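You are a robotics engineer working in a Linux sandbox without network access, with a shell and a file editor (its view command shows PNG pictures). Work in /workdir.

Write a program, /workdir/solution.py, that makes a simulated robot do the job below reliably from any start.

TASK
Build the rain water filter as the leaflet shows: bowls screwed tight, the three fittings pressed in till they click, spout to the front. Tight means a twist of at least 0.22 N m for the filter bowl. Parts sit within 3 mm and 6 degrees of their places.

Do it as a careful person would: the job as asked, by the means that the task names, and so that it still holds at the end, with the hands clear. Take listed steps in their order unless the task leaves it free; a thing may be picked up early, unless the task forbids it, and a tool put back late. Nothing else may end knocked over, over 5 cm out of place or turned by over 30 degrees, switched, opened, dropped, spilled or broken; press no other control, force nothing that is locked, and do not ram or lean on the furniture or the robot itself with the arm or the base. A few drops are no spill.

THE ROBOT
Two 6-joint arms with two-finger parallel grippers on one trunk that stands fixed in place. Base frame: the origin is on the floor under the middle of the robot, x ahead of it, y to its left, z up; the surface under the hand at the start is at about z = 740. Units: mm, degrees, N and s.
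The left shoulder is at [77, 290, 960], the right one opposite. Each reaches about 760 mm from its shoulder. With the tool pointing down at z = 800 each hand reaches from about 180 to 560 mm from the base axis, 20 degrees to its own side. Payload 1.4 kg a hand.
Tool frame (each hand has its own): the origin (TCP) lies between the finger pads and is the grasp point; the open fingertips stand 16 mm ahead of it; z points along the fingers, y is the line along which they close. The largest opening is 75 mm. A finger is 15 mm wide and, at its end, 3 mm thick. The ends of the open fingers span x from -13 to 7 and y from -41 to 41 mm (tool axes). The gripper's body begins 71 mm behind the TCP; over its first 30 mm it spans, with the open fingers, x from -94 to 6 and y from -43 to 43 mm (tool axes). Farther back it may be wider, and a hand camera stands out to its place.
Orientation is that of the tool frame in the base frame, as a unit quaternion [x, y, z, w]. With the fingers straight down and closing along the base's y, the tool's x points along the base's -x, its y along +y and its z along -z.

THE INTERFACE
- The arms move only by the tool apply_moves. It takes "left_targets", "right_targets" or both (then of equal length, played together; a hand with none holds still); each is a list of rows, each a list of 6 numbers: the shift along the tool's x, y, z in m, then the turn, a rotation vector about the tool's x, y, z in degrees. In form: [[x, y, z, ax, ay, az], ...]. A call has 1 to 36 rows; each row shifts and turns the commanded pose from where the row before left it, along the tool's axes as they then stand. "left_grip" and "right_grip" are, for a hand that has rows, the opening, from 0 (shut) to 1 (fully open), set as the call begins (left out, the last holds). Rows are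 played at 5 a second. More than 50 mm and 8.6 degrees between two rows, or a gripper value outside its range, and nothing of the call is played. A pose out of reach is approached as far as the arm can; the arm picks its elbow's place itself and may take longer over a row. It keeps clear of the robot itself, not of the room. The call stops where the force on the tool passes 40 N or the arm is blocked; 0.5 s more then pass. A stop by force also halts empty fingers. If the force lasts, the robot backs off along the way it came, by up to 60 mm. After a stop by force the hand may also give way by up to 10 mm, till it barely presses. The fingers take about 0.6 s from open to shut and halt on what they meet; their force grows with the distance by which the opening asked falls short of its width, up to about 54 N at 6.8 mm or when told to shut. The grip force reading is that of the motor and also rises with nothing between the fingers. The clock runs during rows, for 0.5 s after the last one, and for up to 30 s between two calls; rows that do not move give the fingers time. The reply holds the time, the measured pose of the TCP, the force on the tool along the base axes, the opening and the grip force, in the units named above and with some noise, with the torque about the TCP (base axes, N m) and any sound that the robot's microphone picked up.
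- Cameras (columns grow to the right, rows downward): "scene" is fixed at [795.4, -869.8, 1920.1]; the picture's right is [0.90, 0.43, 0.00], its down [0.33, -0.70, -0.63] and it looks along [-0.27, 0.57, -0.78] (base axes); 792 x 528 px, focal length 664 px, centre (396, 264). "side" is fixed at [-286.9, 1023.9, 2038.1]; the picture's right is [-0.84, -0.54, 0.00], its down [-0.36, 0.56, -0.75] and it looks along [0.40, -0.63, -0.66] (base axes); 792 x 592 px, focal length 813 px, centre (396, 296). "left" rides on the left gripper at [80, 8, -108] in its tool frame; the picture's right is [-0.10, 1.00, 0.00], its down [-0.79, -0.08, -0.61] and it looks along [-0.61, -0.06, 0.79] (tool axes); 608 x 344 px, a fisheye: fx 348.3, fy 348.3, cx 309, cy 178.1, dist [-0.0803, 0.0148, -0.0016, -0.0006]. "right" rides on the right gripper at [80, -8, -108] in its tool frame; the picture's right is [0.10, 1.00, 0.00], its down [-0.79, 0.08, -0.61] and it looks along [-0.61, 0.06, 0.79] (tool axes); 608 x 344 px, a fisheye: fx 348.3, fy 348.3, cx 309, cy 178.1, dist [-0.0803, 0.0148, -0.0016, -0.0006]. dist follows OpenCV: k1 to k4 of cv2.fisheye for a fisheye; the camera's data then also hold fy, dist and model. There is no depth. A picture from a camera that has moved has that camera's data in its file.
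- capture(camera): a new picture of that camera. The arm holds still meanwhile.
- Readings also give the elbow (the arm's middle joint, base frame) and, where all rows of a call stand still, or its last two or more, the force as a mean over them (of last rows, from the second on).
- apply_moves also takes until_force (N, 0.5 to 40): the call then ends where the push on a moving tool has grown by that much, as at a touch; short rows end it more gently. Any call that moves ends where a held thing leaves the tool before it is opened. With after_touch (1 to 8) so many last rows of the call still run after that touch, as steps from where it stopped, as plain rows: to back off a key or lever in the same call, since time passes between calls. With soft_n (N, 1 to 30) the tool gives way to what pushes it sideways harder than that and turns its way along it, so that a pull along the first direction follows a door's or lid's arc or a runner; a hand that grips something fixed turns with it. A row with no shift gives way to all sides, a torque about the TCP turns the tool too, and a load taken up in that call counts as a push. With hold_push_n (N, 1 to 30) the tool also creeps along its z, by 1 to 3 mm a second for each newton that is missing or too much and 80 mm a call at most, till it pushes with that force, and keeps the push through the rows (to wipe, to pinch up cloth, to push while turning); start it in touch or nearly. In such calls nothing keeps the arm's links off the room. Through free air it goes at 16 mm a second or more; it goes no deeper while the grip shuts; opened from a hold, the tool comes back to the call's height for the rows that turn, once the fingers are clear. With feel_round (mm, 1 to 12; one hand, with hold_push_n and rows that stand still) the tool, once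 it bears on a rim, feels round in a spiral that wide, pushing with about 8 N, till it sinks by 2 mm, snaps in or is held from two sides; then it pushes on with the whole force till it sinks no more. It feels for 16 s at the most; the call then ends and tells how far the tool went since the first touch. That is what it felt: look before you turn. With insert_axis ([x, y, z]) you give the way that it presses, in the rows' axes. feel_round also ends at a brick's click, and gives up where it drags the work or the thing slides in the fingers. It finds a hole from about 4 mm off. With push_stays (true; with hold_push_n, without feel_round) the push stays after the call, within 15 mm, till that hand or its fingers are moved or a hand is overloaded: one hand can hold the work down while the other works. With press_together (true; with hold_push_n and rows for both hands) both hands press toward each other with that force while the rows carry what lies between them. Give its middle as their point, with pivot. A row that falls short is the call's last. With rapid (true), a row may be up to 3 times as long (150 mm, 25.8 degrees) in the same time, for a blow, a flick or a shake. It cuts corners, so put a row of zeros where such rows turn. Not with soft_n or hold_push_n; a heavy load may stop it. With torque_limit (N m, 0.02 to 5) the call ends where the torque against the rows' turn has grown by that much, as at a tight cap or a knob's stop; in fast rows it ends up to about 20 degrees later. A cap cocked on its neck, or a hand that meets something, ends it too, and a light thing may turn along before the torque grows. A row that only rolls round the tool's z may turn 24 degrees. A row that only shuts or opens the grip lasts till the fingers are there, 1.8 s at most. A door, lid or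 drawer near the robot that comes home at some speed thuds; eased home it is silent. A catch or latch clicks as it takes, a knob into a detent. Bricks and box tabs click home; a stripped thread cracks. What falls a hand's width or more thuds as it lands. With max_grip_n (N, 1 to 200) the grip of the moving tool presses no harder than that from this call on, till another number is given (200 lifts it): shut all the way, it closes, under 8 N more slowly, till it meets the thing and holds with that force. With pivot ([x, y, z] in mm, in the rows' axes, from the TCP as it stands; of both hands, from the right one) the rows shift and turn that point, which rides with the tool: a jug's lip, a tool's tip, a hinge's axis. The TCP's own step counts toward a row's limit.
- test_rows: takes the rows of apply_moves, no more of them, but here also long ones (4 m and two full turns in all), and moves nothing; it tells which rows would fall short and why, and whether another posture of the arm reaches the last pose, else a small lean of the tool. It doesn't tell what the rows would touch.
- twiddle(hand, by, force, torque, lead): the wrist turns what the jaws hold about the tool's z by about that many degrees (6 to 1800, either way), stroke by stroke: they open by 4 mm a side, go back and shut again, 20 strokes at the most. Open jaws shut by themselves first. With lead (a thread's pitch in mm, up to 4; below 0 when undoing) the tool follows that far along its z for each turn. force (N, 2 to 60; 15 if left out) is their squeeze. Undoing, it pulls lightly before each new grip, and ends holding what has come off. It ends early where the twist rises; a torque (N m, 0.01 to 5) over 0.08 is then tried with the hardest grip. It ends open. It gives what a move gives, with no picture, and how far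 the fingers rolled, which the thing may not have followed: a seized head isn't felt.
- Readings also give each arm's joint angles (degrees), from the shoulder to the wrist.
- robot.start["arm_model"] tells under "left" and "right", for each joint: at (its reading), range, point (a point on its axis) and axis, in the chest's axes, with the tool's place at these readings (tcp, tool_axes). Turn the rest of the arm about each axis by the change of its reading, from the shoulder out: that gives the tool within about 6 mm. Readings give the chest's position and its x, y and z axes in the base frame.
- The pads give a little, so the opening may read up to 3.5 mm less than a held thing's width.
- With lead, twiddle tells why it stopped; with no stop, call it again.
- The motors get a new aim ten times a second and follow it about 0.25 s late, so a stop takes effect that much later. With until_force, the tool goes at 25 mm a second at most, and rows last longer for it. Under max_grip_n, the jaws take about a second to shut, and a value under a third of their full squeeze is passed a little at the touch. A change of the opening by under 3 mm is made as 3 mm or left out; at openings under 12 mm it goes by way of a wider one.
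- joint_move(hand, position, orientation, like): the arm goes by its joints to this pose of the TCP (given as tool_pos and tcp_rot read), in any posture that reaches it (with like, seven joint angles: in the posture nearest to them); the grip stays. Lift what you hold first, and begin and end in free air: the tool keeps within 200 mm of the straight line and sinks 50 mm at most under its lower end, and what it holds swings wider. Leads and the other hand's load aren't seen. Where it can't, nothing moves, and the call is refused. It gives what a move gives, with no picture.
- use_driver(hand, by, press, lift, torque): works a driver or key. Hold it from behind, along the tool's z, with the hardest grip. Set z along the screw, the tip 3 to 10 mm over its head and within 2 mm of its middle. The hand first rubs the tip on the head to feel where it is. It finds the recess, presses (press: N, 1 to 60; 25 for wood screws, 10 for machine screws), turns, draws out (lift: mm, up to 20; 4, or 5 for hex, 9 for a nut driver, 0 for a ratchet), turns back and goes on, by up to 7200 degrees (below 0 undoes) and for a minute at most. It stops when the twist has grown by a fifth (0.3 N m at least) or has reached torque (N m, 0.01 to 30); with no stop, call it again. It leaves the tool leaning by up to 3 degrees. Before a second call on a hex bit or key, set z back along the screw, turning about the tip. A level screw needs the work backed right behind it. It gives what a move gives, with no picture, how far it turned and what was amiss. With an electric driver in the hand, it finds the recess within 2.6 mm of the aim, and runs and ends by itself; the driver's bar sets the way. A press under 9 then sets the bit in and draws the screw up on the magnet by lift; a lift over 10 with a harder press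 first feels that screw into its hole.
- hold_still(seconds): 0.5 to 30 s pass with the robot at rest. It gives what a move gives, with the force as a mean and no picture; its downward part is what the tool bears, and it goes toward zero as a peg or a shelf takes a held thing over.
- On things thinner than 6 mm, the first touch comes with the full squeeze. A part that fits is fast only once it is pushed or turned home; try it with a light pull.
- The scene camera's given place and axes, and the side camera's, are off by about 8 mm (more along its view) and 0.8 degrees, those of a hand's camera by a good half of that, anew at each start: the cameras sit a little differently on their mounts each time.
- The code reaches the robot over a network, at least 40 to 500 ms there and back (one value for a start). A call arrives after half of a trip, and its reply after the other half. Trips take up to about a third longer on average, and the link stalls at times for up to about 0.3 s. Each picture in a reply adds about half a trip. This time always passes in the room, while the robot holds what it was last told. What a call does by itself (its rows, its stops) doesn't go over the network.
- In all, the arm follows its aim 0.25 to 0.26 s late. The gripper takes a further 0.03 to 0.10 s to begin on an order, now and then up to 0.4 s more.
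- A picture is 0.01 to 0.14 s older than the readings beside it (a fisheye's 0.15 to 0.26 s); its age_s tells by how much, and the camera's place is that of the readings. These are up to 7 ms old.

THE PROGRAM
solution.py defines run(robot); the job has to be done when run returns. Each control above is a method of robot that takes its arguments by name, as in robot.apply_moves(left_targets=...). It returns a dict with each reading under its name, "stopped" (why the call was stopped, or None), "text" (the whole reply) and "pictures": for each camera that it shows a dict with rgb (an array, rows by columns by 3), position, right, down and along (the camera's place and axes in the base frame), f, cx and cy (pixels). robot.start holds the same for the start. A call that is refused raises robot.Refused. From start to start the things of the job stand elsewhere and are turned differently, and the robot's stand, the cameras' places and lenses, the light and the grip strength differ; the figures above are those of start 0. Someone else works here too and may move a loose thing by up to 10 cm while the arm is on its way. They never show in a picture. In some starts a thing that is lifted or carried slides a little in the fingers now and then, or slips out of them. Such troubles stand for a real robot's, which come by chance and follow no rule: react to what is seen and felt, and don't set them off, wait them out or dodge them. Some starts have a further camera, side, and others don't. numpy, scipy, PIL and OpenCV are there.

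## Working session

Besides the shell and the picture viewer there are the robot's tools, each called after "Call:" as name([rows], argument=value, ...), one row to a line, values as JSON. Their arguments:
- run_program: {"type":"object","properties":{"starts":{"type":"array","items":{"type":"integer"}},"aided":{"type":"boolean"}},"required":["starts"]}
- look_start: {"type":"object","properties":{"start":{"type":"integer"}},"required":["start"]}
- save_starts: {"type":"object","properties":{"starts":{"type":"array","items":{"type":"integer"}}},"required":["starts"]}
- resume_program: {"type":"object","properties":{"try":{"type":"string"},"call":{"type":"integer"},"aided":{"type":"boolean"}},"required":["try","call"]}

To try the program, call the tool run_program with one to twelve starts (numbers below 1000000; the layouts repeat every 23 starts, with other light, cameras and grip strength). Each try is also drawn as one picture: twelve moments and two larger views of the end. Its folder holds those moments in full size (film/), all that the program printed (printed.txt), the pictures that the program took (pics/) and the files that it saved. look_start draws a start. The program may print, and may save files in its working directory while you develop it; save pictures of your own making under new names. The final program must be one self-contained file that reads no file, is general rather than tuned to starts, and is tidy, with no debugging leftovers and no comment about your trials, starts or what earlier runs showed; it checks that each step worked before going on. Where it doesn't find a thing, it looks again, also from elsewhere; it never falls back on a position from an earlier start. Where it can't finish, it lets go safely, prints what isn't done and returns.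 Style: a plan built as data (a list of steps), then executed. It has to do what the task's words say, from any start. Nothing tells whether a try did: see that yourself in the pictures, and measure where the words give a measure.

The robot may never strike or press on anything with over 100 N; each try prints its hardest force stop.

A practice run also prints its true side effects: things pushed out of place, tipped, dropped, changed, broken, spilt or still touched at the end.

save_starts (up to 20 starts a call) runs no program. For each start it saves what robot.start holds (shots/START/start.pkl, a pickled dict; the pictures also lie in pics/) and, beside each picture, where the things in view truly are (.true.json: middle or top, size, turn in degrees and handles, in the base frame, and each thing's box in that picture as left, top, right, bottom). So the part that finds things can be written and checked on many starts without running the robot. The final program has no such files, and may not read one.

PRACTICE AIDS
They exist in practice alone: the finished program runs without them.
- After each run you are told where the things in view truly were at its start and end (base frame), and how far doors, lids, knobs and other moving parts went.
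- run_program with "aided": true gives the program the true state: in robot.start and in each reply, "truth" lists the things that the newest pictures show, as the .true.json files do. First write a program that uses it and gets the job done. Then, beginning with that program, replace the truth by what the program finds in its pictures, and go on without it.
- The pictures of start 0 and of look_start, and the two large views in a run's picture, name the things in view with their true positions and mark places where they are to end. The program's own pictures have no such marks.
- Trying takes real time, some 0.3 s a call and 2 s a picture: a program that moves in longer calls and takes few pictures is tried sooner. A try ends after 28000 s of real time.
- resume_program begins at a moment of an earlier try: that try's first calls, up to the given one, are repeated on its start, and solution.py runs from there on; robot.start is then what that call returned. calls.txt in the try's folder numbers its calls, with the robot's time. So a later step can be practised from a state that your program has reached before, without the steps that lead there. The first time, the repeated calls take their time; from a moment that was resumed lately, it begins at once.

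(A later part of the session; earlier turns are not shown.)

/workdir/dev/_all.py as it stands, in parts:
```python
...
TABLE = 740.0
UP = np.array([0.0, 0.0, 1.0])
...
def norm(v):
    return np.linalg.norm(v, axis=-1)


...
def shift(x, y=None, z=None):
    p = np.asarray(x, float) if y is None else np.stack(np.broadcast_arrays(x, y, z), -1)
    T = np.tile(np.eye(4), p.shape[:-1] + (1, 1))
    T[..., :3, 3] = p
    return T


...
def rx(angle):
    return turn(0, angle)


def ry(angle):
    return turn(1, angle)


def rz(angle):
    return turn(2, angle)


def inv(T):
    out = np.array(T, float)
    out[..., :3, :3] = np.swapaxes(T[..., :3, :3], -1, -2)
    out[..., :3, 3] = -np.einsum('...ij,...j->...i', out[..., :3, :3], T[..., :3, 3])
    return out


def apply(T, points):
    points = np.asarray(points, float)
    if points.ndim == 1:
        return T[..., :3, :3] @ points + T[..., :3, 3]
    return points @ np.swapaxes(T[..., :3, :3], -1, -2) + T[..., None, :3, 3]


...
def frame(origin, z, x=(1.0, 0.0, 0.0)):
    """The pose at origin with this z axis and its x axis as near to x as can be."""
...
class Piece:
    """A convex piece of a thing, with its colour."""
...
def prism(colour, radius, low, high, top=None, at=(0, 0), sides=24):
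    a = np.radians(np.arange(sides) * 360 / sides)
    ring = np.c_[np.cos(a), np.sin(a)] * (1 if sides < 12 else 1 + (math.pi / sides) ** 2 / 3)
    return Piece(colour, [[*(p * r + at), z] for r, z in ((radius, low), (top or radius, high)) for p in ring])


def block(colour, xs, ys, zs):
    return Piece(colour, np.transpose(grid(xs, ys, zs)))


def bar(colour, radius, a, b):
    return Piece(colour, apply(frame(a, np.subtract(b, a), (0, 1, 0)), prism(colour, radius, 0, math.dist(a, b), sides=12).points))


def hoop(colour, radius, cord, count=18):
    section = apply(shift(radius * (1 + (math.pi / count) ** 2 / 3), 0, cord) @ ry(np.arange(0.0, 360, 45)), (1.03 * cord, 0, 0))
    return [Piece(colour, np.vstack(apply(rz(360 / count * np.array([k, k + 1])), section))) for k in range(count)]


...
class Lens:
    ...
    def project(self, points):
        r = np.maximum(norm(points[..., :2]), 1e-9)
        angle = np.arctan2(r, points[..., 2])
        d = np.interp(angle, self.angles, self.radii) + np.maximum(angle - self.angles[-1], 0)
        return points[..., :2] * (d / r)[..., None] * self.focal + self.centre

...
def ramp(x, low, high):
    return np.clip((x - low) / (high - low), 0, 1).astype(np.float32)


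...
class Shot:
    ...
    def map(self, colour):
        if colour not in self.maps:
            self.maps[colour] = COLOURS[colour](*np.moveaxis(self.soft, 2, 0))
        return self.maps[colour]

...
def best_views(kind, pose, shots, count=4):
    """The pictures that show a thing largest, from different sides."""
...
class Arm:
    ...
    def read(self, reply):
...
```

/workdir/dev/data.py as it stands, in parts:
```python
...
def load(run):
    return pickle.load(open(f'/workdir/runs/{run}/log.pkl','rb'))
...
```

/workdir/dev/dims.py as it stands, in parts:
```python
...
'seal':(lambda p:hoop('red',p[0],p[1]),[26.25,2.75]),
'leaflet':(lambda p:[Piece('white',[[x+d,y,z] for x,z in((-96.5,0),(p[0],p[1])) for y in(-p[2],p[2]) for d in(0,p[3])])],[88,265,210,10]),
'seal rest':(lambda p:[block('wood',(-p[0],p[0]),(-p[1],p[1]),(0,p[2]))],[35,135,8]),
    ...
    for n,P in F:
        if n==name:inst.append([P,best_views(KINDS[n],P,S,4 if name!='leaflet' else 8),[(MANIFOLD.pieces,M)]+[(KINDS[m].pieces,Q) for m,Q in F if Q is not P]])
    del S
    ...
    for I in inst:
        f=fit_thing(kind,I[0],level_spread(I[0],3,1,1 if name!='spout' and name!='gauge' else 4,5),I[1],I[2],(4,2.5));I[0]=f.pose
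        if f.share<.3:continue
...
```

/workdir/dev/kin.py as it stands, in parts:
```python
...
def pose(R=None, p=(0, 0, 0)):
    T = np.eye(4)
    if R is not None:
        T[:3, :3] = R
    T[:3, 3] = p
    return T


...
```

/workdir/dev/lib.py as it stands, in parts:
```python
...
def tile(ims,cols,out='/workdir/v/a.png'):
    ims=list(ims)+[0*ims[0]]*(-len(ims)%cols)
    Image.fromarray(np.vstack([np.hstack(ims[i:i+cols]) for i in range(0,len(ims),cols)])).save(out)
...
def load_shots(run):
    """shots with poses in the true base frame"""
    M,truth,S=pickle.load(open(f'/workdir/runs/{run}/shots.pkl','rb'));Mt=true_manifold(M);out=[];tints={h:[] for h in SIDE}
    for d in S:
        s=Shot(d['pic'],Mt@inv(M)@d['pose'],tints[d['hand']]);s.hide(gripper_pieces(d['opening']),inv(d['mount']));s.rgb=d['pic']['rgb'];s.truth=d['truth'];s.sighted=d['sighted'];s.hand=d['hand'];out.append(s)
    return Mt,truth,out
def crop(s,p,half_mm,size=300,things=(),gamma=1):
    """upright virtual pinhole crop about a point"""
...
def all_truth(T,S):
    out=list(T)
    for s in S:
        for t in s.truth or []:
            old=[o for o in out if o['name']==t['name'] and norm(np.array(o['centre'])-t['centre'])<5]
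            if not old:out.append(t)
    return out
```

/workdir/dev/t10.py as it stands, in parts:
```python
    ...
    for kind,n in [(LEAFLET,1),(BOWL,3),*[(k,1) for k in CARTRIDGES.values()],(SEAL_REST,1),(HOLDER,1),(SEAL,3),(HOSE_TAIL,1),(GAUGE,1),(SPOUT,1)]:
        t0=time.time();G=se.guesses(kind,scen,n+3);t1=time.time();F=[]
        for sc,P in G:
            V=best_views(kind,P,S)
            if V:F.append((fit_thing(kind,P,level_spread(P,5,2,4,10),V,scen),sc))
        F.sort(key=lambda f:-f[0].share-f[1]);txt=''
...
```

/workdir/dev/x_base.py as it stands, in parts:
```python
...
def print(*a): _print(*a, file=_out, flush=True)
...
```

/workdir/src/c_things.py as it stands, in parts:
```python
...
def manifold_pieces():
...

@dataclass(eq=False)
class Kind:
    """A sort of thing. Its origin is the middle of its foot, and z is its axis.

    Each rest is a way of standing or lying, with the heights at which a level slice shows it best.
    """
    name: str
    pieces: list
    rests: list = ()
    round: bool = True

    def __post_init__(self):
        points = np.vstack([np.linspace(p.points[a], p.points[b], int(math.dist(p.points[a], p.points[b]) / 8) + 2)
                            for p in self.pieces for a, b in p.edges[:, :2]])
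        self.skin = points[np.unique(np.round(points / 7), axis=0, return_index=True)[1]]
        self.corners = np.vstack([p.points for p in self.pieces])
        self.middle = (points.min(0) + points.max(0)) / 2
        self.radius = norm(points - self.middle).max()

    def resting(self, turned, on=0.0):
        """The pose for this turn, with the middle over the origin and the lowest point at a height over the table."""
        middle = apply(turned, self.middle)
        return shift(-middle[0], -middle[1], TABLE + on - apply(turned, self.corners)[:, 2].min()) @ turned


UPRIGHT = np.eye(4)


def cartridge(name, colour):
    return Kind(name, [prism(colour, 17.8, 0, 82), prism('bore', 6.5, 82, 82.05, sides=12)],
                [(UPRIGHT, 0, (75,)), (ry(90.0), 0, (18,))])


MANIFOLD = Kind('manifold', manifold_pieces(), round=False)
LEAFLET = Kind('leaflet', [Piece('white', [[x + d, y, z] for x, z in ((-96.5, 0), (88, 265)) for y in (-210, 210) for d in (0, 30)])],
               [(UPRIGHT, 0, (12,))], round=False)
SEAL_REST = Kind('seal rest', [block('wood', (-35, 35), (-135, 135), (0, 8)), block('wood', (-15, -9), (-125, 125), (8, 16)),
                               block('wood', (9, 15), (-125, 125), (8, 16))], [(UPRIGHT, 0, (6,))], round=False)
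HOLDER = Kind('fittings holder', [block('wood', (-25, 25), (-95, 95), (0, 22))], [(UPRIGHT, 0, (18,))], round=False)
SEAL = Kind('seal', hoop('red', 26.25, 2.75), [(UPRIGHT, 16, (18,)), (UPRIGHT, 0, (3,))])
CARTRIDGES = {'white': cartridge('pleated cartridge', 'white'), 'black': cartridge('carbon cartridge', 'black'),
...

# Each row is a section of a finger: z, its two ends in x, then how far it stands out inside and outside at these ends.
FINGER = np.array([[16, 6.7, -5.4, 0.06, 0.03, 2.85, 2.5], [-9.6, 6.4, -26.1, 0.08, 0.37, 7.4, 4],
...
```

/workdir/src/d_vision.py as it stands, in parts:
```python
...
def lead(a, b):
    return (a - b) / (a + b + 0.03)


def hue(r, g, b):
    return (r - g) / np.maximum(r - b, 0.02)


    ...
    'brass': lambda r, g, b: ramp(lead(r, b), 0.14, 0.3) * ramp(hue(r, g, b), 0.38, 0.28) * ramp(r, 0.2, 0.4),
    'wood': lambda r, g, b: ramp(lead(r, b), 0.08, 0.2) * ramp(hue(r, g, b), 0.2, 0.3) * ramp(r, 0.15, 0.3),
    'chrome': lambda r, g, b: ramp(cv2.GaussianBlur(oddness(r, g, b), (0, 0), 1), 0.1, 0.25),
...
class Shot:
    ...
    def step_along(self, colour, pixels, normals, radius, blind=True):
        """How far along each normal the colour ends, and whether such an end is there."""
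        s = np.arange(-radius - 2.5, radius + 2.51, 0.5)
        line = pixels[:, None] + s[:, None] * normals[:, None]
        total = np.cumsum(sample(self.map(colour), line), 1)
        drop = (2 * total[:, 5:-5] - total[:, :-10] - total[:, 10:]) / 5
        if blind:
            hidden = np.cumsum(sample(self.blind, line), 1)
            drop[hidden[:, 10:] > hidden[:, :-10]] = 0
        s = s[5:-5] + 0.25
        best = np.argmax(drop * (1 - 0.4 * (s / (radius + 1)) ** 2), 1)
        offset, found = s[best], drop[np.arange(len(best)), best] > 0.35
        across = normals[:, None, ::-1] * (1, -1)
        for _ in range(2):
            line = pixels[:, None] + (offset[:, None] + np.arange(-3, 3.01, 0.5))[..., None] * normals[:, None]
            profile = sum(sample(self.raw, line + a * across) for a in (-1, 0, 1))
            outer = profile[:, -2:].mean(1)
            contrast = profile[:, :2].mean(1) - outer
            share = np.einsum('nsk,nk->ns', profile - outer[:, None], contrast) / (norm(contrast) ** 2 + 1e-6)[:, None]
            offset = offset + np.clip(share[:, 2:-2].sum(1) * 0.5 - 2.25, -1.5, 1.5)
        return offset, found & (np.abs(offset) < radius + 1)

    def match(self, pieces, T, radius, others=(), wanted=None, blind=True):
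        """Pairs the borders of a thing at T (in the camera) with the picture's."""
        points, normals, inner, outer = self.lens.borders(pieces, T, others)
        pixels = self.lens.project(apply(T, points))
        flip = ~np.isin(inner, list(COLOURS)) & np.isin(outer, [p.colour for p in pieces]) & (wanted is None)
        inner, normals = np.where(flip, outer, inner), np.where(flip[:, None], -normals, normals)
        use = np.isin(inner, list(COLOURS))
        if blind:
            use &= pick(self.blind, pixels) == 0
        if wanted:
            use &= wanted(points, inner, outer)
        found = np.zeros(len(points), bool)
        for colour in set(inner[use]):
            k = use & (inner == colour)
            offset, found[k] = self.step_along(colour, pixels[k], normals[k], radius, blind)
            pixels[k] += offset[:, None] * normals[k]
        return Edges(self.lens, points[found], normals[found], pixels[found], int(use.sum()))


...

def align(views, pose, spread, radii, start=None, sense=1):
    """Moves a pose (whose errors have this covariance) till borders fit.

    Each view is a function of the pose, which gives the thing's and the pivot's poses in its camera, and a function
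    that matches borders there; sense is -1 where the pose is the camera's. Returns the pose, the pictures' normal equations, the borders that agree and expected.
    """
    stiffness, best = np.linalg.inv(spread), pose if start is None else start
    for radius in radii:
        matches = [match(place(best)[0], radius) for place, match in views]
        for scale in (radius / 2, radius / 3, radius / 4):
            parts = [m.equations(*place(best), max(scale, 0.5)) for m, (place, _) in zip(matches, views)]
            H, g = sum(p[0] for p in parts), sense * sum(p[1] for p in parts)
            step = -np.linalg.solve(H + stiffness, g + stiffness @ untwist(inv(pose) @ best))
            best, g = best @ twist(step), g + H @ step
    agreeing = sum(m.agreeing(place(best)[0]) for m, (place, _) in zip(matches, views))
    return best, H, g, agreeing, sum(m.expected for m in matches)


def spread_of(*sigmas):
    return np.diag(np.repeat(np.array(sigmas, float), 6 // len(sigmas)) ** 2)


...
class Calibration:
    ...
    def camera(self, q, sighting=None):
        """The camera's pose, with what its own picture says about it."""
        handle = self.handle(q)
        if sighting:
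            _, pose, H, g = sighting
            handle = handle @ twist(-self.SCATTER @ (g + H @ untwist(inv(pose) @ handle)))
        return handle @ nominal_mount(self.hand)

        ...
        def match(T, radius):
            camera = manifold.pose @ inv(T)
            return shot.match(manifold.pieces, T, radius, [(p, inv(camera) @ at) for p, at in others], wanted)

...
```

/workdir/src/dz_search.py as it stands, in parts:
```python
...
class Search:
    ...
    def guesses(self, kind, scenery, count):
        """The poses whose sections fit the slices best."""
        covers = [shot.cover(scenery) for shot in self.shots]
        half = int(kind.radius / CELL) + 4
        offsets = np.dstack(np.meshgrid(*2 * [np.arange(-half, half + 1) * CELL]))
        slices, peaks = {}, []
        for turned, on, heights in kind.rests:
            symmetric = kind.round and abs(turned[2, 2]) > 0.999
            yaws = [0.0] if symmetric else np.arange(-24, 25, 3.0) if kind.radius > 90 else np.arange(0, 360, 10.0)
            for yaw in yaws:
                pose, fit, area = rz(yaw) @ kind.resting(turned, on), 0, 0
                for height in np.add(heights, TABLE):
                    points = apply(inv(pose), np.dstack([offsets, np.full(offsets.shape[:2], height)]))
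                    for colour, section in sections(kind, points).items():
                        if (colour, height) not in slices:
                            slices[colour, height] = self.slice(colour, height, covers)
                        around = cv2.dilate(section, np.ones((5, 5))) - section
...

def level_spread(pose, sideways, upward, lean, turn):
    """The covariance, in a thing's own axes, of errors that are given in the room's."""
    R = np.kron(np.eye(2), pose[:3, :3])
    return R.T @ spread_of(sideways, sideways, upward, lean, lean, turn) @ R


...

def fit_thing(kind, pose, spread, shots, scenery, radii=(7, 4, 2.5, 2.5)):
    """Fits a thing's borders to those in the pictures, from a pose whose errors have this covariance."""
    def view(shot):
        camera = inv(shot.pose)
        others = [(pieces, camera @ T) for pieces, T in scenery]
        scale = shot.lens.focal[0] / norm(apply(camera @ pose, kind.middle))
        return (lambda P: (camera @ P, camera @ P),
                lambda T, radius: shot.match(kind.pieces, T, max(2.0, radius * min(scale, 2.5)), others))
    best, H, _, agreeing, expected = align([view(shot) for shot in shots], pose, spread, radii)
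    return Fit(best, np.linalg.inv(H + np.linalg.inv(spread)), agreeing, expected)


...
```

View /workdir/v/spout.png

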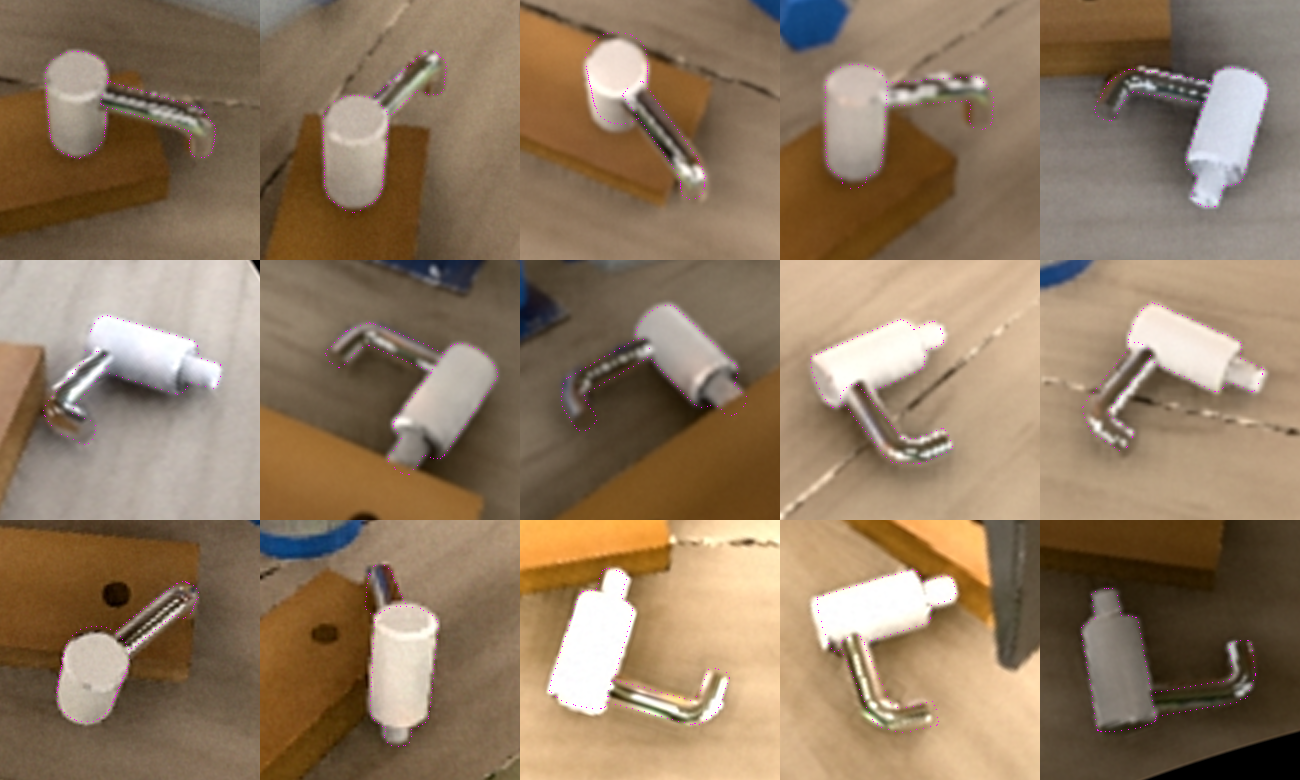

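```bash
cd /workdir; export OMP_NUM_THREADS=1 OPENBLAS_NUM_THREADS=1; python3 - <<'EOF'
p='/workdir/src/c_things.py';s=open(p).read()
a=s.index("@dataclass(eq=False)\nclass Kind");b=s.index("# Each row is a section")
s=s[:a]+'''@dataclass(eq=False)
class Kind:
    """A sort of thing. Its origin is the middle of its foot, and z is its axis.

    A rest is a way of standing or lying: a turn, a height over the table, and the heights of the level slices that
    show it best. A grip is a height on the axis, the point of the tool that goes there, and its drawback.
    """
    name: str
    pieces: list
    rests: list = ()
    round: bool = True
    width: float = 0.0
    grips: list = ()

    def __post_init__(self):
        points = np.vstack([np.linspace(p.points[a], p.points[b], int(math.dist(p.points[a], p.points[b]) / 8) + 2)
                            for p in self.pieces for a, b in p.edges[:, :2]])
        self.skin = points[np.unique(np.round(points / 7), axis=0, return_index=True)[1]]
        self.corners = np.vstack([p.points for p in self.pieces])
        self.middle = (points.min(0) + points.max(0)) / 2
        self.radius = norm(points - self.middle).max()

    def resting(self, turned, on=0.0):
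        """The pose for this turn, with the middle over the origin and the lowest point at a height over the table."""
        middle = apply(turned, self.middle)
        return shift(-middle[0], -middle[1], TABLE + on - apply(turned, self.corners)[:, 2].min()) @ turned

    def plain(self, pose):
        """The same pose, for a round thing without its meaningless turn about its axis."""
        return frame(pose[:3, 3], pose[:3, 2], (1, 0, 0) if abs(pose[2, 2]) > 0.98 else UP) if self.round else pose


UPRIGHT, LYING, UPSIDE_DOWN = np.eye(4), ry(90.0), ry(180.0)
HOLES = (-63.3, 0.0, 63.3)
HOLDER_TOP, STEM = 22.0, 12.0


def cartridge(name, colour):
    return Kind(name, [prism(colour, 17.6, 0, 82), prism('bore', 5.5, 82, 82.05, sides=12)],
                [(UPRIGHT, 0, (75,)), (LYING, 0, (18,))], width=36, grips=[(66, (-3, 0, 2), 0), (60, (0, 0, 7), 0.5)])


MANIFOLD = Kind('manifold', manifold_pieces(), round=False)
LEAFLET = Kind('leaflet', [Piece('white', [[x + d, y, z] for x, z in ((-96.5, 0), (89, 266)) for y in (-210, 210) for d in (0, 12)])],
               [(UPRIGHT, 0, (12, 40))], round=False)
SEAL_REST = Kind('seal rest', [block('wood', (-35, 35), (-135, 135), (0, 8))] +
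                 [block('wood', (x - 3, x + 3), (-125, 125), (8, 16)) for x in (-12, 12)], [(UPRIGHT, 0, (6,))], round=False)
HOLDER = Kind('fittings holder', [block('wood', (-25, 25), (-95, 95), (0, HOLDER_TOP))] +
              [prism('hole', 5.2, HOLDER_TOP, HOLDER_TOP + 0.05, at=(0, y), sides=12) for y in HOLES],
              [(UPRIGHT, 0, (18,))], round=False)
SEAL = Kind('seal', hoop('red', 26.6, 2.8), [(UPRIGHT, 16, (18,)), (UPRIGHT, 0, (3,))],
            width=5.5, grips=[(2.8, (3, y, 13), 0) for y in (26.4, -26.4)])
CARTRIDGES = {'white': cartridge('pleated cartridge', 'white'), 'black': cartridge('carbon cartridge', 'black'),
              'orange': cartridge('resin cartridge', 'orange')}
BOWL = Kind('bowl', [prism('blue', 29.6, 1.5, 11.5), prism('glass', 27.5, 0, 79.3), prism('glass', 27.5, 79.3, 85.5, top=19.7),
                     prism('blue', 16.1, 85.5, 98.6)], [(UPRIGHT, 0, (6, 70, 93)), (LYING, 0, (34,))],
            width=56, grips=[(68, (-4, 0, 0), 0), (56, (-3, 0, 2), 0.4), (72, (0, 0, 7), 0.8)])
HOSE_TAIL = Kind('hose tail', [prism('brass', 4.6, 0.4, STEM), prism('brass', 9.7, STEM, 25.6), prism('brass', 5.9, 25.6, 47.3, top=5.2)],
                 [(LYING, 0, (12,))], width=20, grips=[(21.5, (0, 0, 9), 0), (21.5, (0, 0, 11), 0.4)])
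GAUGE = Kind('gauge', [prism('brass', 4.7, 0.4, STEM), prism('brass', 7.3, STEM, 25.5), prism('steel', 18, 25.5, 40),
                       prism('white', 16.8, 40, 40.05)],
             [(UPRIGHT, 0, (40,)), (UPSIDE_DOWN, 0, (18, 34)), (ry(155.0), 0, (28, 40)), (LYING, 0, (18,)), (ry(63.0), 0, (8,))],
             width=36, grips=[(33, (-1, 0, 6), 0), (31, (0, 0, 10), 0.6)])
SPOUT = Kind('spout', [prism('white', 4.7, 0, STEM), prism('white', 10.5, STEM, 50), bar('chrome', 4.2, (10, 0, 44), (41.7, 0, 44)),
                       bar('chrome', 4.2, (40.7, 0, 44.7), (46.2, 0, 37.5)), bar('chrome', 4.2, (46, 0, 38.5), (46.7, 0, 26.5))],
             [(UPRIGHT, HOLDER_TOP - STEM, (55,)), (UPRIGHT, 0, (40,)), (rx(90.0), 0, (12,)), (rx(-90.0), 0, (12,))],
             round=False, width=21, grips=[(34, (-1, 0, 5), 0), (26, (0, 0, 9), 0.3), (23, (0, 0, 11), 0.6)])


'''+s[b:]
open(p,'w').write(s)

p='/workdir/src/d_vision.py';s=open(p).read()
s=s.replace("ramp(lead(r, b), 0.08, 0.2) * ramp(hue","ramp(lead(r, b), 0.06, 0.16) * ramp(hue")
s=s.replace("def match(self, pieces, T, radius, others=(), wanted=None, blind=True):","def match(self, pieces, T, radius, others=(), wanted=None, blind=True, slack=0.001):")
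s=s.replace("pixels[found], int(use.sum()))","pixels[found], int(use.sum()), slack)")
a=s.index("@dataclass\nclass Edges");b=s.index("def align(")
s=s[:a]+'''@dataclass
class Edges:
    """Points of a thing, and where the picture has them across their borders; all may be off by slack pixels together."""
    lens: Lens
    points: np.ndarray
    normals: np.ndarray
    pixels: np.ndarray
    expected: int
    slack: float

    def errors(self, T):
        return np.sum((self.lens.project(apply(T, self.points)) - self.pixels) * self.normals, 1)

    def weighed(self, errors, scale):
        """The errors' weights, the covariance of the common offset, and what is left of the errors without it."""
        left = errors
        for widen in (3, 1.5, 1):
            weight = 0.25 / ((widen * scale) ** 2 + left ** 2)
            spread = np.linalg.inv(self.normals.T @ (self.normals * weight[:, None]) + np.eye(2) / self.slack ** 2)
            left = errors - self.normals @ spread @ self.normals.T @ (weight * errors)
        return weight, spread, left

    def agreeing(self, T):
        return int(np.sum(np.abs(self.weighed(self.errors(T), 0.7)[2]) < 1.2))

    def equations(self, T, pivot, scale):
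        """The normal equations for twisting the thing about the pivot; both poses are in the camera."""
        errors = self.errors(T)
        slope = np.transpose([(self.errors(shift(0.01 * axis) @ T) - errors) / 0.01 for axis in pivot[:3, :3].T])
        J = np.c_[slope, np.radians(np.cross(apply(inv(pivot) @ T, self.points), slope))]
        weight, spread, left = self.weighed(errors, scale)
        shared = J.T @ (self.normals * weight[:, None])
        return J.T @ (J * weight[:, None]) - shared @ spread @ shared.T, J.T @ (weight * left)


'''+s[b:]
open(p,'w').write(s)

p='/workdir/src/dz_search.py';s=open(p).read()
a=s.index("def level_spread");b=s.index("@dataclass\nclass Fit")
s=s[:a]+'''def spread_about(pose, pivot, *sigmas):
    """The covariance, in a thing's own axes, of errors along and about the axes of another frame."""
    T = inv(pose) @ pivot
    A = np.kron(np.eye(2), T[:3, :3])
    A[:3, 3:] = np.radians(np.cross(T[:3, 3], T[:3, :3].T).T)
    return A @ spread_of(*sigmas) @ A.T


def level_spread(kind, pose, sideways, upward, lean, turn):
    return spread_about(pose, shift(apply(pose, kind.middle)), sideways, sideways, upward, lean, lean, turn)


'''+s[b:]
s=s.replace("radii=(7, 4, 2.5, 2.5)):","radii=(7, 4, 2.5, 2.5), slack=0.9):")
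s=s.replace("max(2.0, radius * min(scale, 2.5)), others))","max(2.5, radius * min(scale, 2.5)), others, slack=slack * scale))")
open(p,'w').write(s)
EOF
sed -i 's/level_spread(P,5,2,4,10)/level_spread(kind,P,5,2,4 if kind in(GAUGE,SPOUT) else 1,10)/' dev/t10.py
(python3 dev/t10.py 0 1 2 3 > /tmp/a.txt & python3 dev/t10.py 4 5 6 7 8 > /tmp/b.txt; wait); cat /tmp/a.txt /tmp/b.txt | grep -v "carbon\|resin\|seal " | awk -F'|' '{n=($1~/bowl/)?5:3; s=substr($1,1,11); for(i=2;i<=n;i++)s=s"|"$i; print s}' | sed 's/  */ /g'
```

```text
010_start0 ||
 leaflet |*0.20 0.50/683 [-21.4 0.4 -2.1] t4/0 |0.18 0.28/627 d15 
 bowl |*0.34 0.72/363 [-0.1 -1.8 0.8] t1/0 |*0.33 0.72/367 [ 0.7 -1.5 0.5] t0/0 |*0.35 0.64/402 [-0.9 -1.1 0.9] t89/91 |0.33 0.24/431 d7 
 pleated |*0.46 0.76/343 [0.2 0.4 1. ] t0/0 |0.35 0.11/338 d26 
 fittings |*0.44 0.47/652 [-4.9 11.9 0.8] t0/0 |0.27 0.11/658 d0 
 hose tai |*0.63 0.74/147 [-0.2 0.1 -0.2] t89/90 |0.59 0.43/151 d0 
 gauge |*0.43 0.52/109 [-0. -0.2 1.4] t3/0 |0.42 0.23/52 d313 
 spout |*0.58 0.65/285 [-0.3 0.8 -0.7] t4/4 |0.44 0.49/294 d40 
010_start6 ||
 leaflet |*0.19 0.46/622 [-20.4 -0.8 -1.4] t4/0|
 bowl |*0.33 0.80/360 [ 0.3 -1.4 0.2] t1/0 |*0.34 0.74/366 [ 0.9 -0.8 0.1] t0/0 |*0.38 0.63/436 [ 0.7 -1.9 -0.2] t90/91 |0.29 0.37/448 d7 
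 pleated |*0.46 0.78/390 [-0.7 0.6 -0.1] t0/0 |0.32 0.13/325 d26 
 fittings |*0.40 0.57/561 [-2.6 -0.8 -0.7] t0/0 |0.50 0.32/530 d31 
 hose tai |*0.65 0.85/163 [-0.5 0. -0.3] t90/90 |0.40 0.78/151 d0 
 gauge |*0.55 0.60/75 [ 1. -1.4 0.8] t179/180 |0.48 0.47/80 d4 
 spout |*0.59 0.62/295 [-0.9 0.5 -1.2] t4/4 |0.47 0.46/303 d37 
010_start10||
 leaflet |*0.16 0.45/611 [-19.4 -2.7 -2.9] t4/0 |0.13 0.09/622 d34 
 bowl |*0.33 0.82/308 [-1.1 -0.5 1.2] t1/0 |*0.34 0.69/368 [-0.9 -0.6 1. ] t89/91 |*0.36 0.29/496 [3.7 0.8 1.3] t90/91 |0.34 0.27/520 d6 
 pleated |*0.57 0.81/373 [-1.2 1.5 -0.4] t0/0 |0.40 0.17/292 d33 
 fittings |*0.48 0.82/594 [-0.9 0.2 0.2] t0/0 |0.39 0.51/602 d13 
 hose tai |*0.60 0.69/165 [-0. -0.4 -0.2] t89/90 |0.54 0.52/166 d10 
 gauge |*0.58 0.65/120 [ 0.1 0.1 -0. ] t155/155 |0.51 0.64/115 d0 
 spout |*0.59 0.54/254 [-0.8 -1. 2.3] t90/90 |0.42 0.47/271 d41 
011_start7 ||
 leaflet |*0.14 0.41/628 [-18.9 -1.2 -1.8] t4/0 |0.14 0.13/612 d33 
 bowl |*0.41 0.59/481 [ 1. -2.6 1.3] t90/91 |*0.34 0.61/509 [-0.3 -1.1 1.6] t91/91 |*0.34 0.55/548 [ 0.7 -0.8 0.1] t1/0 |0.32 0.29/467 d10 
 pleated |*0.48 0.84/365 [-1.2 1.4 0.7] t0/0 |0.37 0.13/267 d34 
 fittings |*0.40 0.44/636 [-0.8 -0.5 0.7] t0/0 |0.36 0.21/612 d22 
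 hose tai |*0.57 0.71/61 [ 1.4 -1.9 0.7] t89/90 |0.56 0.53/69 d2 
 gauge |*0.82 0.76/78 [-1. -2.4 -0.9] t4/0 |0.39 0.23/23 d442 
 spout |*0.54 0.58/300 [-0.2 -0.6 0.2] t90/90 |0.49 0.44/282 d41 
011_start8 ||
 leaflet |*0.19 0.58/511 [-20.5 -2.5 -3.4] t4/0 |0.15 0.13/627 d59 
 bowl |*0.33 0.65/480 [-0.8 -0.3 -0.6] t0/0 |*0.33 0.63/407 [ 1.6 -1.2 1.8] t90/91 |*0.32 0.63/403 [ 0.4 -1.4 0.1] t0/0 |0.27 0.34/394 d9 
 pleated |*0.49 0.73/352 [-0.7 1.1 0.2] t0/0 |0.35 0.13/292 d24 
 fittings |*0.49 0.88/549 [-0.7 -0.2 0.2] t0/0 |0.30 0.54/544 d13 
 hose tai |*0.56 0.78/154 [-0.4 0.5 -0.3] t90/90 |0.49 0.45/147 d10 
 gauge |*0.76 0.53/67 [-0.9 -2. 0.7] t1/0 |0.48 0.16/55 d537 
 spout |*0.57 0.55/298 [-0. -0.2 2.6] t90/90 |0.43 0.54/244 d40 
011_start11||
 leaflet |*0.19 0.54/757 [-21.8 -1.2 -3.9] t4/0 |0.16 0.11/716 d33 
 bowl |*0.32 0.76/299 [ 0.8 -1.3 0.3] t0/0 |*0.33 0.64/344 [-1. -0.8 -0.5] t0/0 |*0.31 0.64/343 [-0.5 -1.6 0.3] t1/0 |0.26 0.15/276 d19 
 pleated |*0.33 0.22/97 [ -5. -1.5 -21.9] t90/0 |0.33 0.20/110 d26 
 fittings |*0.37 0.53/609 [-1.2 -0.4 0.5] t0/0 |0.35 0.27/603 d22 
 hose tai |*0.63 0.58/152 [ 0. 0.3 -0.9] t89/90 |0.56 0.38/161 d10 
 gauge |*0.80 0.62/78 [-1. -0.3 -0.6] t3/0 |0.48 0.16/78 d229 
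 spout |*0.52 0.66/282 [-1.5 0.2 -0.9] t8/9 |0.49 0.56/294 d37 
011_start16||
 leaflet |*0.19 0.43/589 [-19.3 0.2 -1.3] t3/0 |0.15 0.09/612 d32 
 bowl |*0.31 0.52/442 [ 0.4 -1.1 0.2] t0/0 |*0.28 0.54/380 [ 0.6 -1.7 -1.3] t0/0 |*0.26 0.43/290 [ 0.7 -2. -0.6] t0/0 |0.26 0.12/365 d21 
 pleated |*0.40 0.58/256 [1.4 1.6 1.6] t0/0 |0.40 0.15/287 d24 
 fittings |*0.32 0.31/108 [515.8 -83. 1. ] t0/0 |0.40 0.12/543 d13 
 hose tai |*0.58 0.54/148 [ 0.8 0.5 -0.9] t89/90 |0.50 0.40/143 d10 
 gauge |*0.48 0.62/102 [-1. 0.4 1.9] t3/0 |0.40 0.10/148 d273 
 spout |*0.59 0.55/259 [-0.1 -0.1 1.2] t90/90 |0.46 0.45/245 d39 
011_start20||
 leaflet |*0.22 0.58/634 [-21.1 -2.5 -3.4] t5/0 |0.17 0.15/599 d54 
 bowl |*0.31 0.64/405 [ 0.2 -1. 0.7] t1/0 |*0.30 0.56/300 [ 1.4 -2. 1.1] t0/0 |*0.27 0.47/400 [ 0.4 -1.9 2. ] t91/91 |0.29 0.19/370 d4 
 pleated |*0.48 0.64/419 [-0.6 0.3 0.1] t0/0 |0.38 0.42/45 d283 
 fittings |*0.31 0.34/183 [-139.8 590.6 1.8] t0/0 |0.33 0.30/197 d650 
 hose tai |*0.68 0.74/165 [-0.3 0.4 -0.5] t90/90 |0.58 0.36/161 d0 
 gauge |*0.74 0.78/59 [-0.6 -2.4 -0.8] t1/0 |0.47 0.29/13 d501 
 spout |*0.58 0.44/260 [-1. 0.9 0.9] t91/90 |0.47 0.40/298 d41 
011_start22||
 leaflet |*0.22 0.66/400 [-23.8 -0.9 -3.9] t4/0 |0.11 0.07/556 d31 
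 bowl |*0.39 0.65/471 [ 0.6 -0.6 0.3] t90/91 |*0.33 0.65/383 [ 0.3 -0.3 -0.2] t0/0 |*0.32 0.64/407 [-0. -0. 0.1] t0/0 |0.32 0.34/486 d6 
 pleated |*0.43 0.73/425 [-0.1 0.5 -0.3] t0/0 |0.35 0.20/299 d33 
 fittings |*0.44 0.69/580 [-1. 0.1 -0.2] t0/0 |0.46 0.40/585 d20 
 hose tai |*0.77 0.84/178 [ 0.3 0.2 -0.9] t90/90 |0.68 0.44/182 d0 
 gauge |*0.63 0.86/100 [-0.2 -0.1 -0.4] t177/180 |0.53 0.28/116 d1 
 spout |*0.57 0.63/297 [-0.3 0. -1.1] t4/4 |0.43 0.49/300 d8 
```

```bash
cd /workdir; export OMP_NUM_THREADS=1 OPENBLAS_NUM_THREADS=1; cat > dev/t11.py <<'EOF'
exec(open('/workdir/dev/lib.py').read())
ims=[]
for r,name,kind,col,half in(('010_start0','fittings holder',HOLDER,'wood',130),('011_start16','fittings holder',HOLDER,'wood',130),('011_start20','fittings holder',HOLDER,'wood',130),('011_start11','pleated cartridge',CARTRIDGES['white'],'white',80),('010_start10','filter bowl',BOWL,'glass',80)):
    M,T,S=load_shots(r);T=all_truth(T,S);F=pickle.load(open(f'/workdir/runs/{r}/found.pkl','rb'))
    k=[P for n,P in F if n==kind.name][-1];t=min([t for t in T if t['name']==name],key=lambda t:norm(apply(k,kind.middle)-t['centre']));p=np.array(t['centre'],float);print(t)
    P=shift(p[0],p[1],740)@rz(t['yaw']+90) if kind is not BOWL else k
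    V=best_views(kind,P,S,3)
    for s in (V*3)[:3]:
        ims.append(crop(s,p,half,220,[(kind.pieces,P)]));rgb=s.rgb;s.rgb=np.dstack([(s.map(col)*255).astype('u1')]*3);ims.append(crop(s,p,half,220));s.rgb=rgb
tile(ims,6)
EOF
python3 dev/t11.py
```

```text
{'name': 'fittings holder', 'centre': [282.0, -307.0, 751.0], 'size': [190.0, 50.0, 22.0], 'yaw': -69.0, 'tilt': 0, 'foot_top_z': [740.0, 762.0]}
{'name': 'fittings holder', 'centre': [337.0, -137.0, 751.0], 'size': [190.0, 50.0, 22.0], 'yaw': -79.0, 'tilt': 0, 'foot_top_z': [740.0, 762.0]}
{'name': 'fittings holder', 'centre': [320.0, -160.0, 751.0], 'size': [190.0, 50.0, 22.0], 'yaw': -90.0, 'tilt': 0, 'foot_top_z': [740.0, 762.0]}
{'name': 'pleated cartridge', 'centre': [676.0, -75.0, 781.0], 'size': [36.0, 36.0, 82.0], 'yaw': 164.0, 'tilt': 0, 'foot_top_z': [740.0, 822.0]}
{'name': 'filter bowl', 'centre': [478.0, -488.0, 768.0], 'size': [58.0, 58.0, 99.0], 'yaw': 1.0, 'tilt': 91, 'foot_top_z': [739.0, 798.0]}
```

View /workdir/v/a.png

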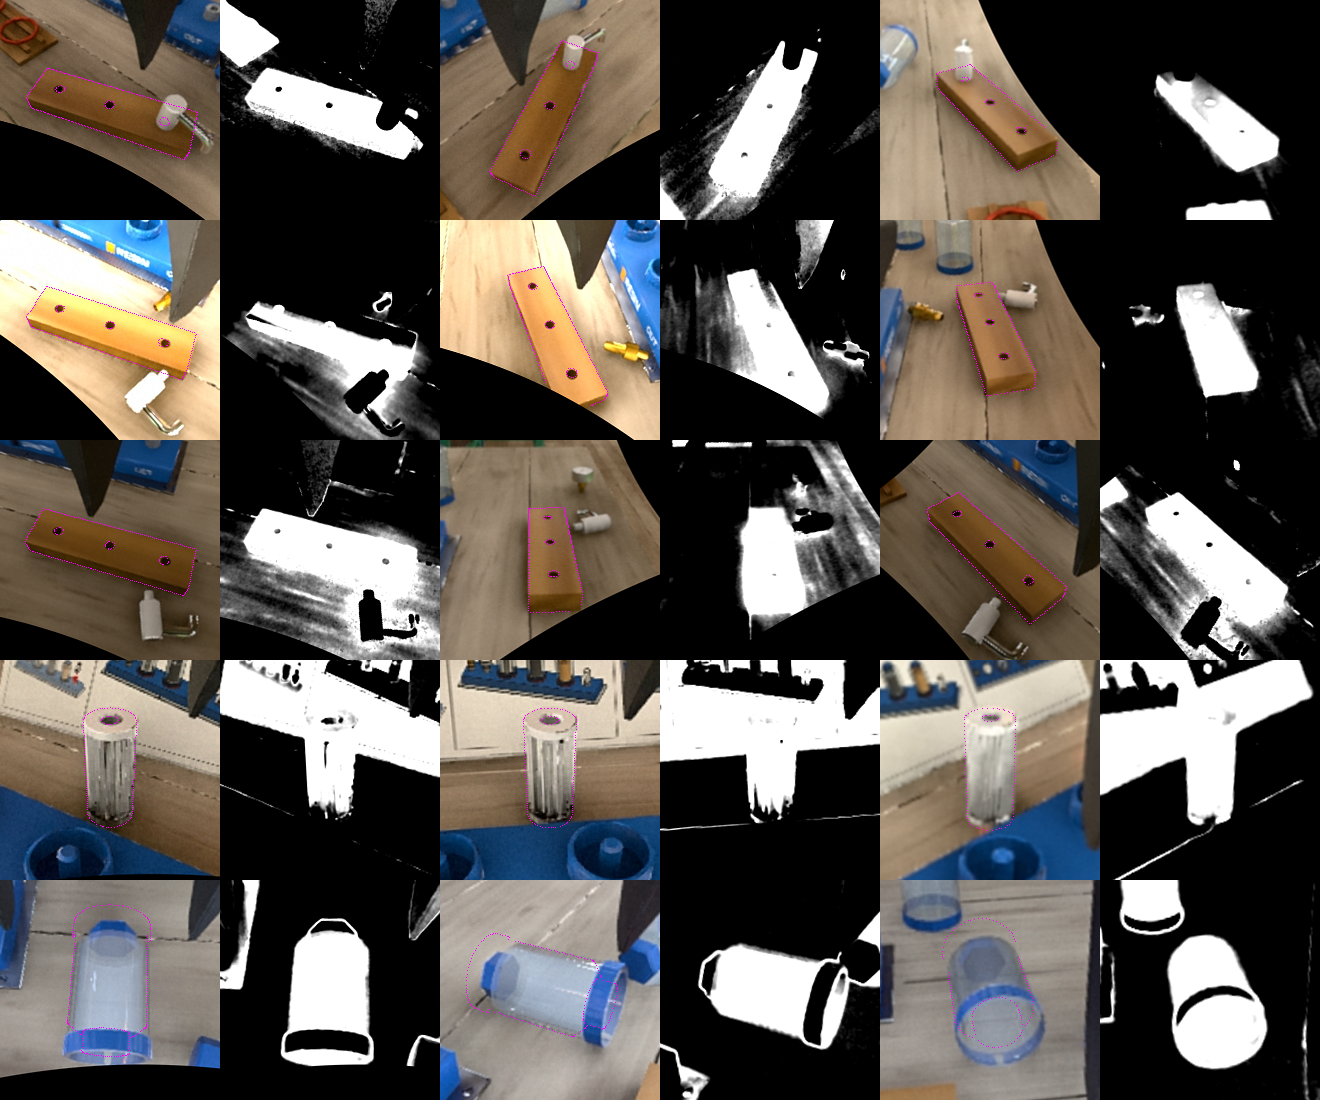

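```bash
cd /workdir; export OMP_NUM_THREADS=1 OPENBLAS_NUM_THREADS=1; python3 - <<'EOF'
p='/workdir/src/d_vision.py';s=open(p).read()
s=s.replace("ramp(lead(r, b), 0.06, 0.16) * ramp(hue(r, g, b), 0.2, 0.3) * ramp(r, 0.15, 0.3)","ramp(lead(r, b), 0.04, 0.34) * ramp(r, 0.15, 0.3)")
s=s.replace("drop[np.arange(len(best)), best] > 0.35","drop[np.arange(len(best)), best] > (0.2 if colour == 'wood' else 0.35)")
open(p,'w').write(s)
p='/workdir/src/c_things.py';s=open(p).read()
s=s.replace("[(UPRIGHT, 0, (75,)), (LYING, 0, (18,))]","[(UPRIGHT, 0, (28, 75)), (LYING, 0, (18,))]")
s=s.replace("(rx(90.0), 0, (12,)), (rx(-90.0), 0, (12,))]","(rx(90.0) @ rz(-8.0), 0, (9,)), (rx(-90.0) @ rz(8.0), 0, (9,))]")
s=s.replace("(89, 266)","(72, 266)")
open(p,'w').write(s)
p='/workdir/src/dz_search.py';s=open(p).read()
s=s.replace("np.arange(-24, 25, 3.0) if kind.radius > 90","np.arange(-45, 46, 3.0) if kind.radius > 90")
open(p,'w').write(s)
EOF
sed -i 's/G=se.guesses(kind,scen,n+3)/G=se.guesses(kind,scen,3*n+3)/' dev/t10.py
sed -i "s/level_spread(I\[0\],3,1,1 if name!='spout' and name!='gauge' else 4,5)/level_spread(kind,I[0],3,.3,.05,3)/; s/\[88,265,210,10\]/[72,266,210,10]/; s/if n==name:inst.append(\[P,/if n==name:inst.append([shift(P[0,3],P[1,3],740)@rz(heading(P[:3,0])) if n=='leaflet' else P,/" dev/dims.py
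(python3 dev/t10.py 0 1 2 3 > /tmp/a.txt & python3 dev/t10.py 4 5 6 7 8 > /tmp/b.txt; wait); cat /tmp/a.txt /tmp/b.txt | grep -v "carbon\|resin\|seal  \|gauge\|hose" | awk -F'|' '{n=($1~/bowl/)?5:3; s=substr($1,1,11); for(i=2;i<=n;i++)s=s"|"$i; print s}' | sed 's/  */ /g' | sort -s -k1,1 | grep -v ^01; python3 dev/dims.py leaflet
```

```text
 bowl |*0.34 0.72/363 [-0.1 -1.8 0.8] t1/0 |*0.33 0.72/367 [ 0.7 -1.5 0.5] t0/0 |*0.35 0.64/402 [-0.9 -1.1 0.9] t89/91 |0.31 0.58/471 d2 
 bowl |*0.33 0.80/360 [ 0.3 -1.4 0.2] t1/0 |*0.34 0.74/366 [ 0.9 -0.8 0.1] t0/0 |*0.38 0.63/436 [ 0.7 -1.9 -0.2] t90/91 |0.29 0.37/448 d7 
 bowl |*0.33 0.82/308 [-1.1 -0.5 1.2] t1/0 |*0.34 0.69/368 [-0.9 -0.6 1. ] t89/91 |*0.36 0.29/496 [3.7 0.8 1.3] t90/91 |0.34 0.27/520 d6 
 bowl |*0.41 0.59/481 [ 1. -2.6 1.3] t90/91 |*0.34 0.61/509 [-0.3 -1.1 1.6] t91/91 |*0.34 0.54/547 [ 0.8 -0.8 0.1] t1/0 |0.32 0.29/467 d10 
 bowl |*0.33 0.65/480 [-0.8 -0.3 -0.6] t0/0 |*0.33 0.63/407 [ 1.6 -1.2 1.8] t90/91 |*0.32 0.62/406 [ 0.4 -1.4 0.1] t0/0 |0.27 0.34/394 d9 
 bowl |*0.32 0.76/299 [ 0.8 -1.3 0.3] t0/0 |*0.33 0.64/344 [-1. -0.8 -0.5] t0/0 |*0.31 0.64/343 [-0.5 -1.6 0.3] t1/0 |0.26 0.15/276 d19 
 bowl |*0.28 0.54/380 [ 0.6 -1.7 -1.3] t0/0 |*0.31 0.51/441 [ 0.8 -1.4 -0. ] t1/0 |*0.26 0.43/290 [ 0.7 -2. -0.6] t0/0 |0.25 0.14/407 d19 
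 bowl |*0.31 0.64/405 [ 0.2 -1. 0.7] t1/0 |*0.30 0.56/300 [ 1.4 -2. 1.1] t0/0 |*0.27 0.47/400 [ 0.4 -1.9 2. ] t91/91 |0.29 0.20/372 d4 
 bowl |*0.39 0.65/471 [ 0.6 -0.6 0.3] t90/91 |*0.33 0.65/383 [ 0.3 -0.3 -0.2] t0/0 |*0.32 0.63/409 [-0.1 -0. 0.1] t0/0 |0.32 0.34/486 d6 
 fittings |*0.39 0.81/650 [-0.6 0.7 0.2] t0/0 |0.37 0.51/646 d22 
 fittings |*0.30 0.66/561 [-2.3 -0.6 -1. ] t0/0 |0.34 0.32/519 d36 
 fittings |*0.23 0.73/601 [-1. 0.9 0.1] t0/0 |0.15 0.46/588 d14 
 fittings |*0.38 0.72/637 [-0.9 -0.3 0.4] t0/0 |0.29 0.39/625 d32 
 fittings |*0.27 0.84/549 [-0.7 -0.3 0.2] t0/0 |0.27 0.51/545 d16 
 fittings |*0.34 0.70/588 [-1.4 -0.3 0.7] t0/0 |0.28 0.40/564 d35 
 fittings |*0.36 0.80/546 [-0.4 -1. 0.8] t0/0 |0.31 0.49/547 d14 
 fittings |*0.40 0.79/537 [-1.5 -0.6 0.6] t0/0 |0.41 0.63/518 d4 
 fittings |*0.33 0.72/579 [-0.8 0.1 -0.4] t0/0 |0.35 0.45/585 d15 
 leaflet |*0.20 0.49/672 [-21.6 0.5 -1. ] t3/0 |0.17 0.10/635 d38 
 leaflet |*0.18 0.48/603 [-20.1 -0.4 0.4] t2/0 |0.10 0.37/542 d44
 leaflet |*0.16 0.46/589 [-19.6 -2.9 -1.1] t2/0 |0.13 0.10/624 d41 
 leaflet |*0.14 0.42/623 [-19.1 -1.1 -0. ] t2/0 |0.14 0.26/622 d20 
 leaflet |*0.18 0.49/620 [-19.8 -1.4 -1.5] t2/0 |0.11 0.30/655 d19 
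 leaflet |*0.19 0.54/745 [-20.6 -1. -1.4] t2/0 |0.15 0.11/644 d51 
 leaflet |*0.18 0.41/627 [-21.6 -1. -0.5] t2/0 |0.15 0.08/587 d35 
 leaflet |*0.21 0.51/695 [-20.6 -1.8 -1.7] t3/0 |0.18 0.15/627 d47 
 leaflet |*0.21 0.58/455 [-24.2 -1. -4.1] t2/0 |0.10 0.09/559 d45 
 pleated |*0.51 0.76/344 [0.2 0.4 1. ] t0/0 |0.35 0.13/306 d25 
 pleated |*0.50 0.78/390 [-0.7 0.6 -0.1] t0/0 |0.32 0.13/325 d26 
 pleated |*0.56 0.81/373 [-1.2 1.5 -0.4] t0/0 |0.40 0.17/292 d33 
 pleated |*0.53 0.84/365 [-1.2 1.4 0.7] t0/0 |0.35 0.18/301 d32 
 pleated |*0.53 0.73/352 [-0.7 1.1 0.2] t0/0 |0.35 0.13/318 d652 
 pleated |*0.39 0.25/119 [ 9.4 -1.3 -22.6] t89/0 |0.39 0.23/134 d26 
 pleated |*0.33 0.61/259 [0.3 1.3 1.9] t0/0 |0.32 0.53/260 d3 
 pleated |*0.46 0.64/419 [-0.6 0.3 0.1] t0/0 |0.38 0.36/42 d283 
 pleated |*0.49 0.74/432 [ 0.1 0.5 -0.5] t0/0 |0.35 0.20/299 d33 
 seal res |*0.66 0.81/547 [ 0.9 -0.5 -1. ] t0/0 |0.32 0.25/593 d133 
 seal res |*0.70 0.67/605 [-0.8 0.1 -1. ] t0/0 |0.35 0.38/653 d297 
 seal res |*0.58 0.67/601 [ 0.2 0.2 -0.7] t0/0 |0.33 0.38/568 d90 
 seal res |*0.61 0.73/561 [-0.6 -0.1 -0.7] t0/0 |0.48 0.26/653 d330 
 seal res |*0.70 0.74/635 [ 0.3 0.1 -1.2] t0/0 |0.35 0.40/647 d366 
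 seal res |*0.64 0.80/602 [ 0.6 -0.1 -1. ] t0/0 |0.40 0.47/590 d76 
 seal res |*0.60 0.72/565 [-0.5 0.3 -0.1] t0/0 |0.42 0.36/605 d425 
 seal res |*0.66 0.81/590 [-0.5 0.4 -0.9] t0/0 |0.54 0.30/560 d313 
 seal res |*0.71 0.79/668 [-0.2 -0.1 -1.7] t0/0 |0.41 0.22/600 d326 
 spout |*0.59 0.66/285 [-0.3 0.8 -0.7] t4/4 |0.44 0.55/288 d16 
 spout |*0.59 0.61/296 [-0.9 0.5 -1.3] t4/4 |0.45 0.54/270 d19 
 spout |*0.56 0.58/249 [-1. -1. -0.4] t89/90 |0.44 0.51/270 d41 
 spout |*0.55 0.58/296 [ 0.1 -0.7 -0.5] t90/90 |0.48 0.44/275 d40 
 spout |*0.52 0.55/283 [ 0.5 -1.2 0.3] t89/90 |0.44 0.57/235 d40 
 spout |*0.52 0.68/273 [-1.5 0.2 -0.9] t8/9 |0.49 0.56/296 d37 
 spout |*0.59 0.57/244 [ 0.2 -0.2 -0.2] t89/90 |0.49 0.47/236 d39 
 spout |*0.52 0.51/247 [-1.1 1.2 -0.6] t91/90 |0.47 0.41/296 d41 
 spout |*0.57 0.63/299 [-0.3 -0. -1. ] t4/4 |0.42 0.52/282 d20 
leaflet [ 57.78 268.76 208.27  11.55] [np.int64(4147), 7913] [0.24 0.23 0.04 0.29]
```

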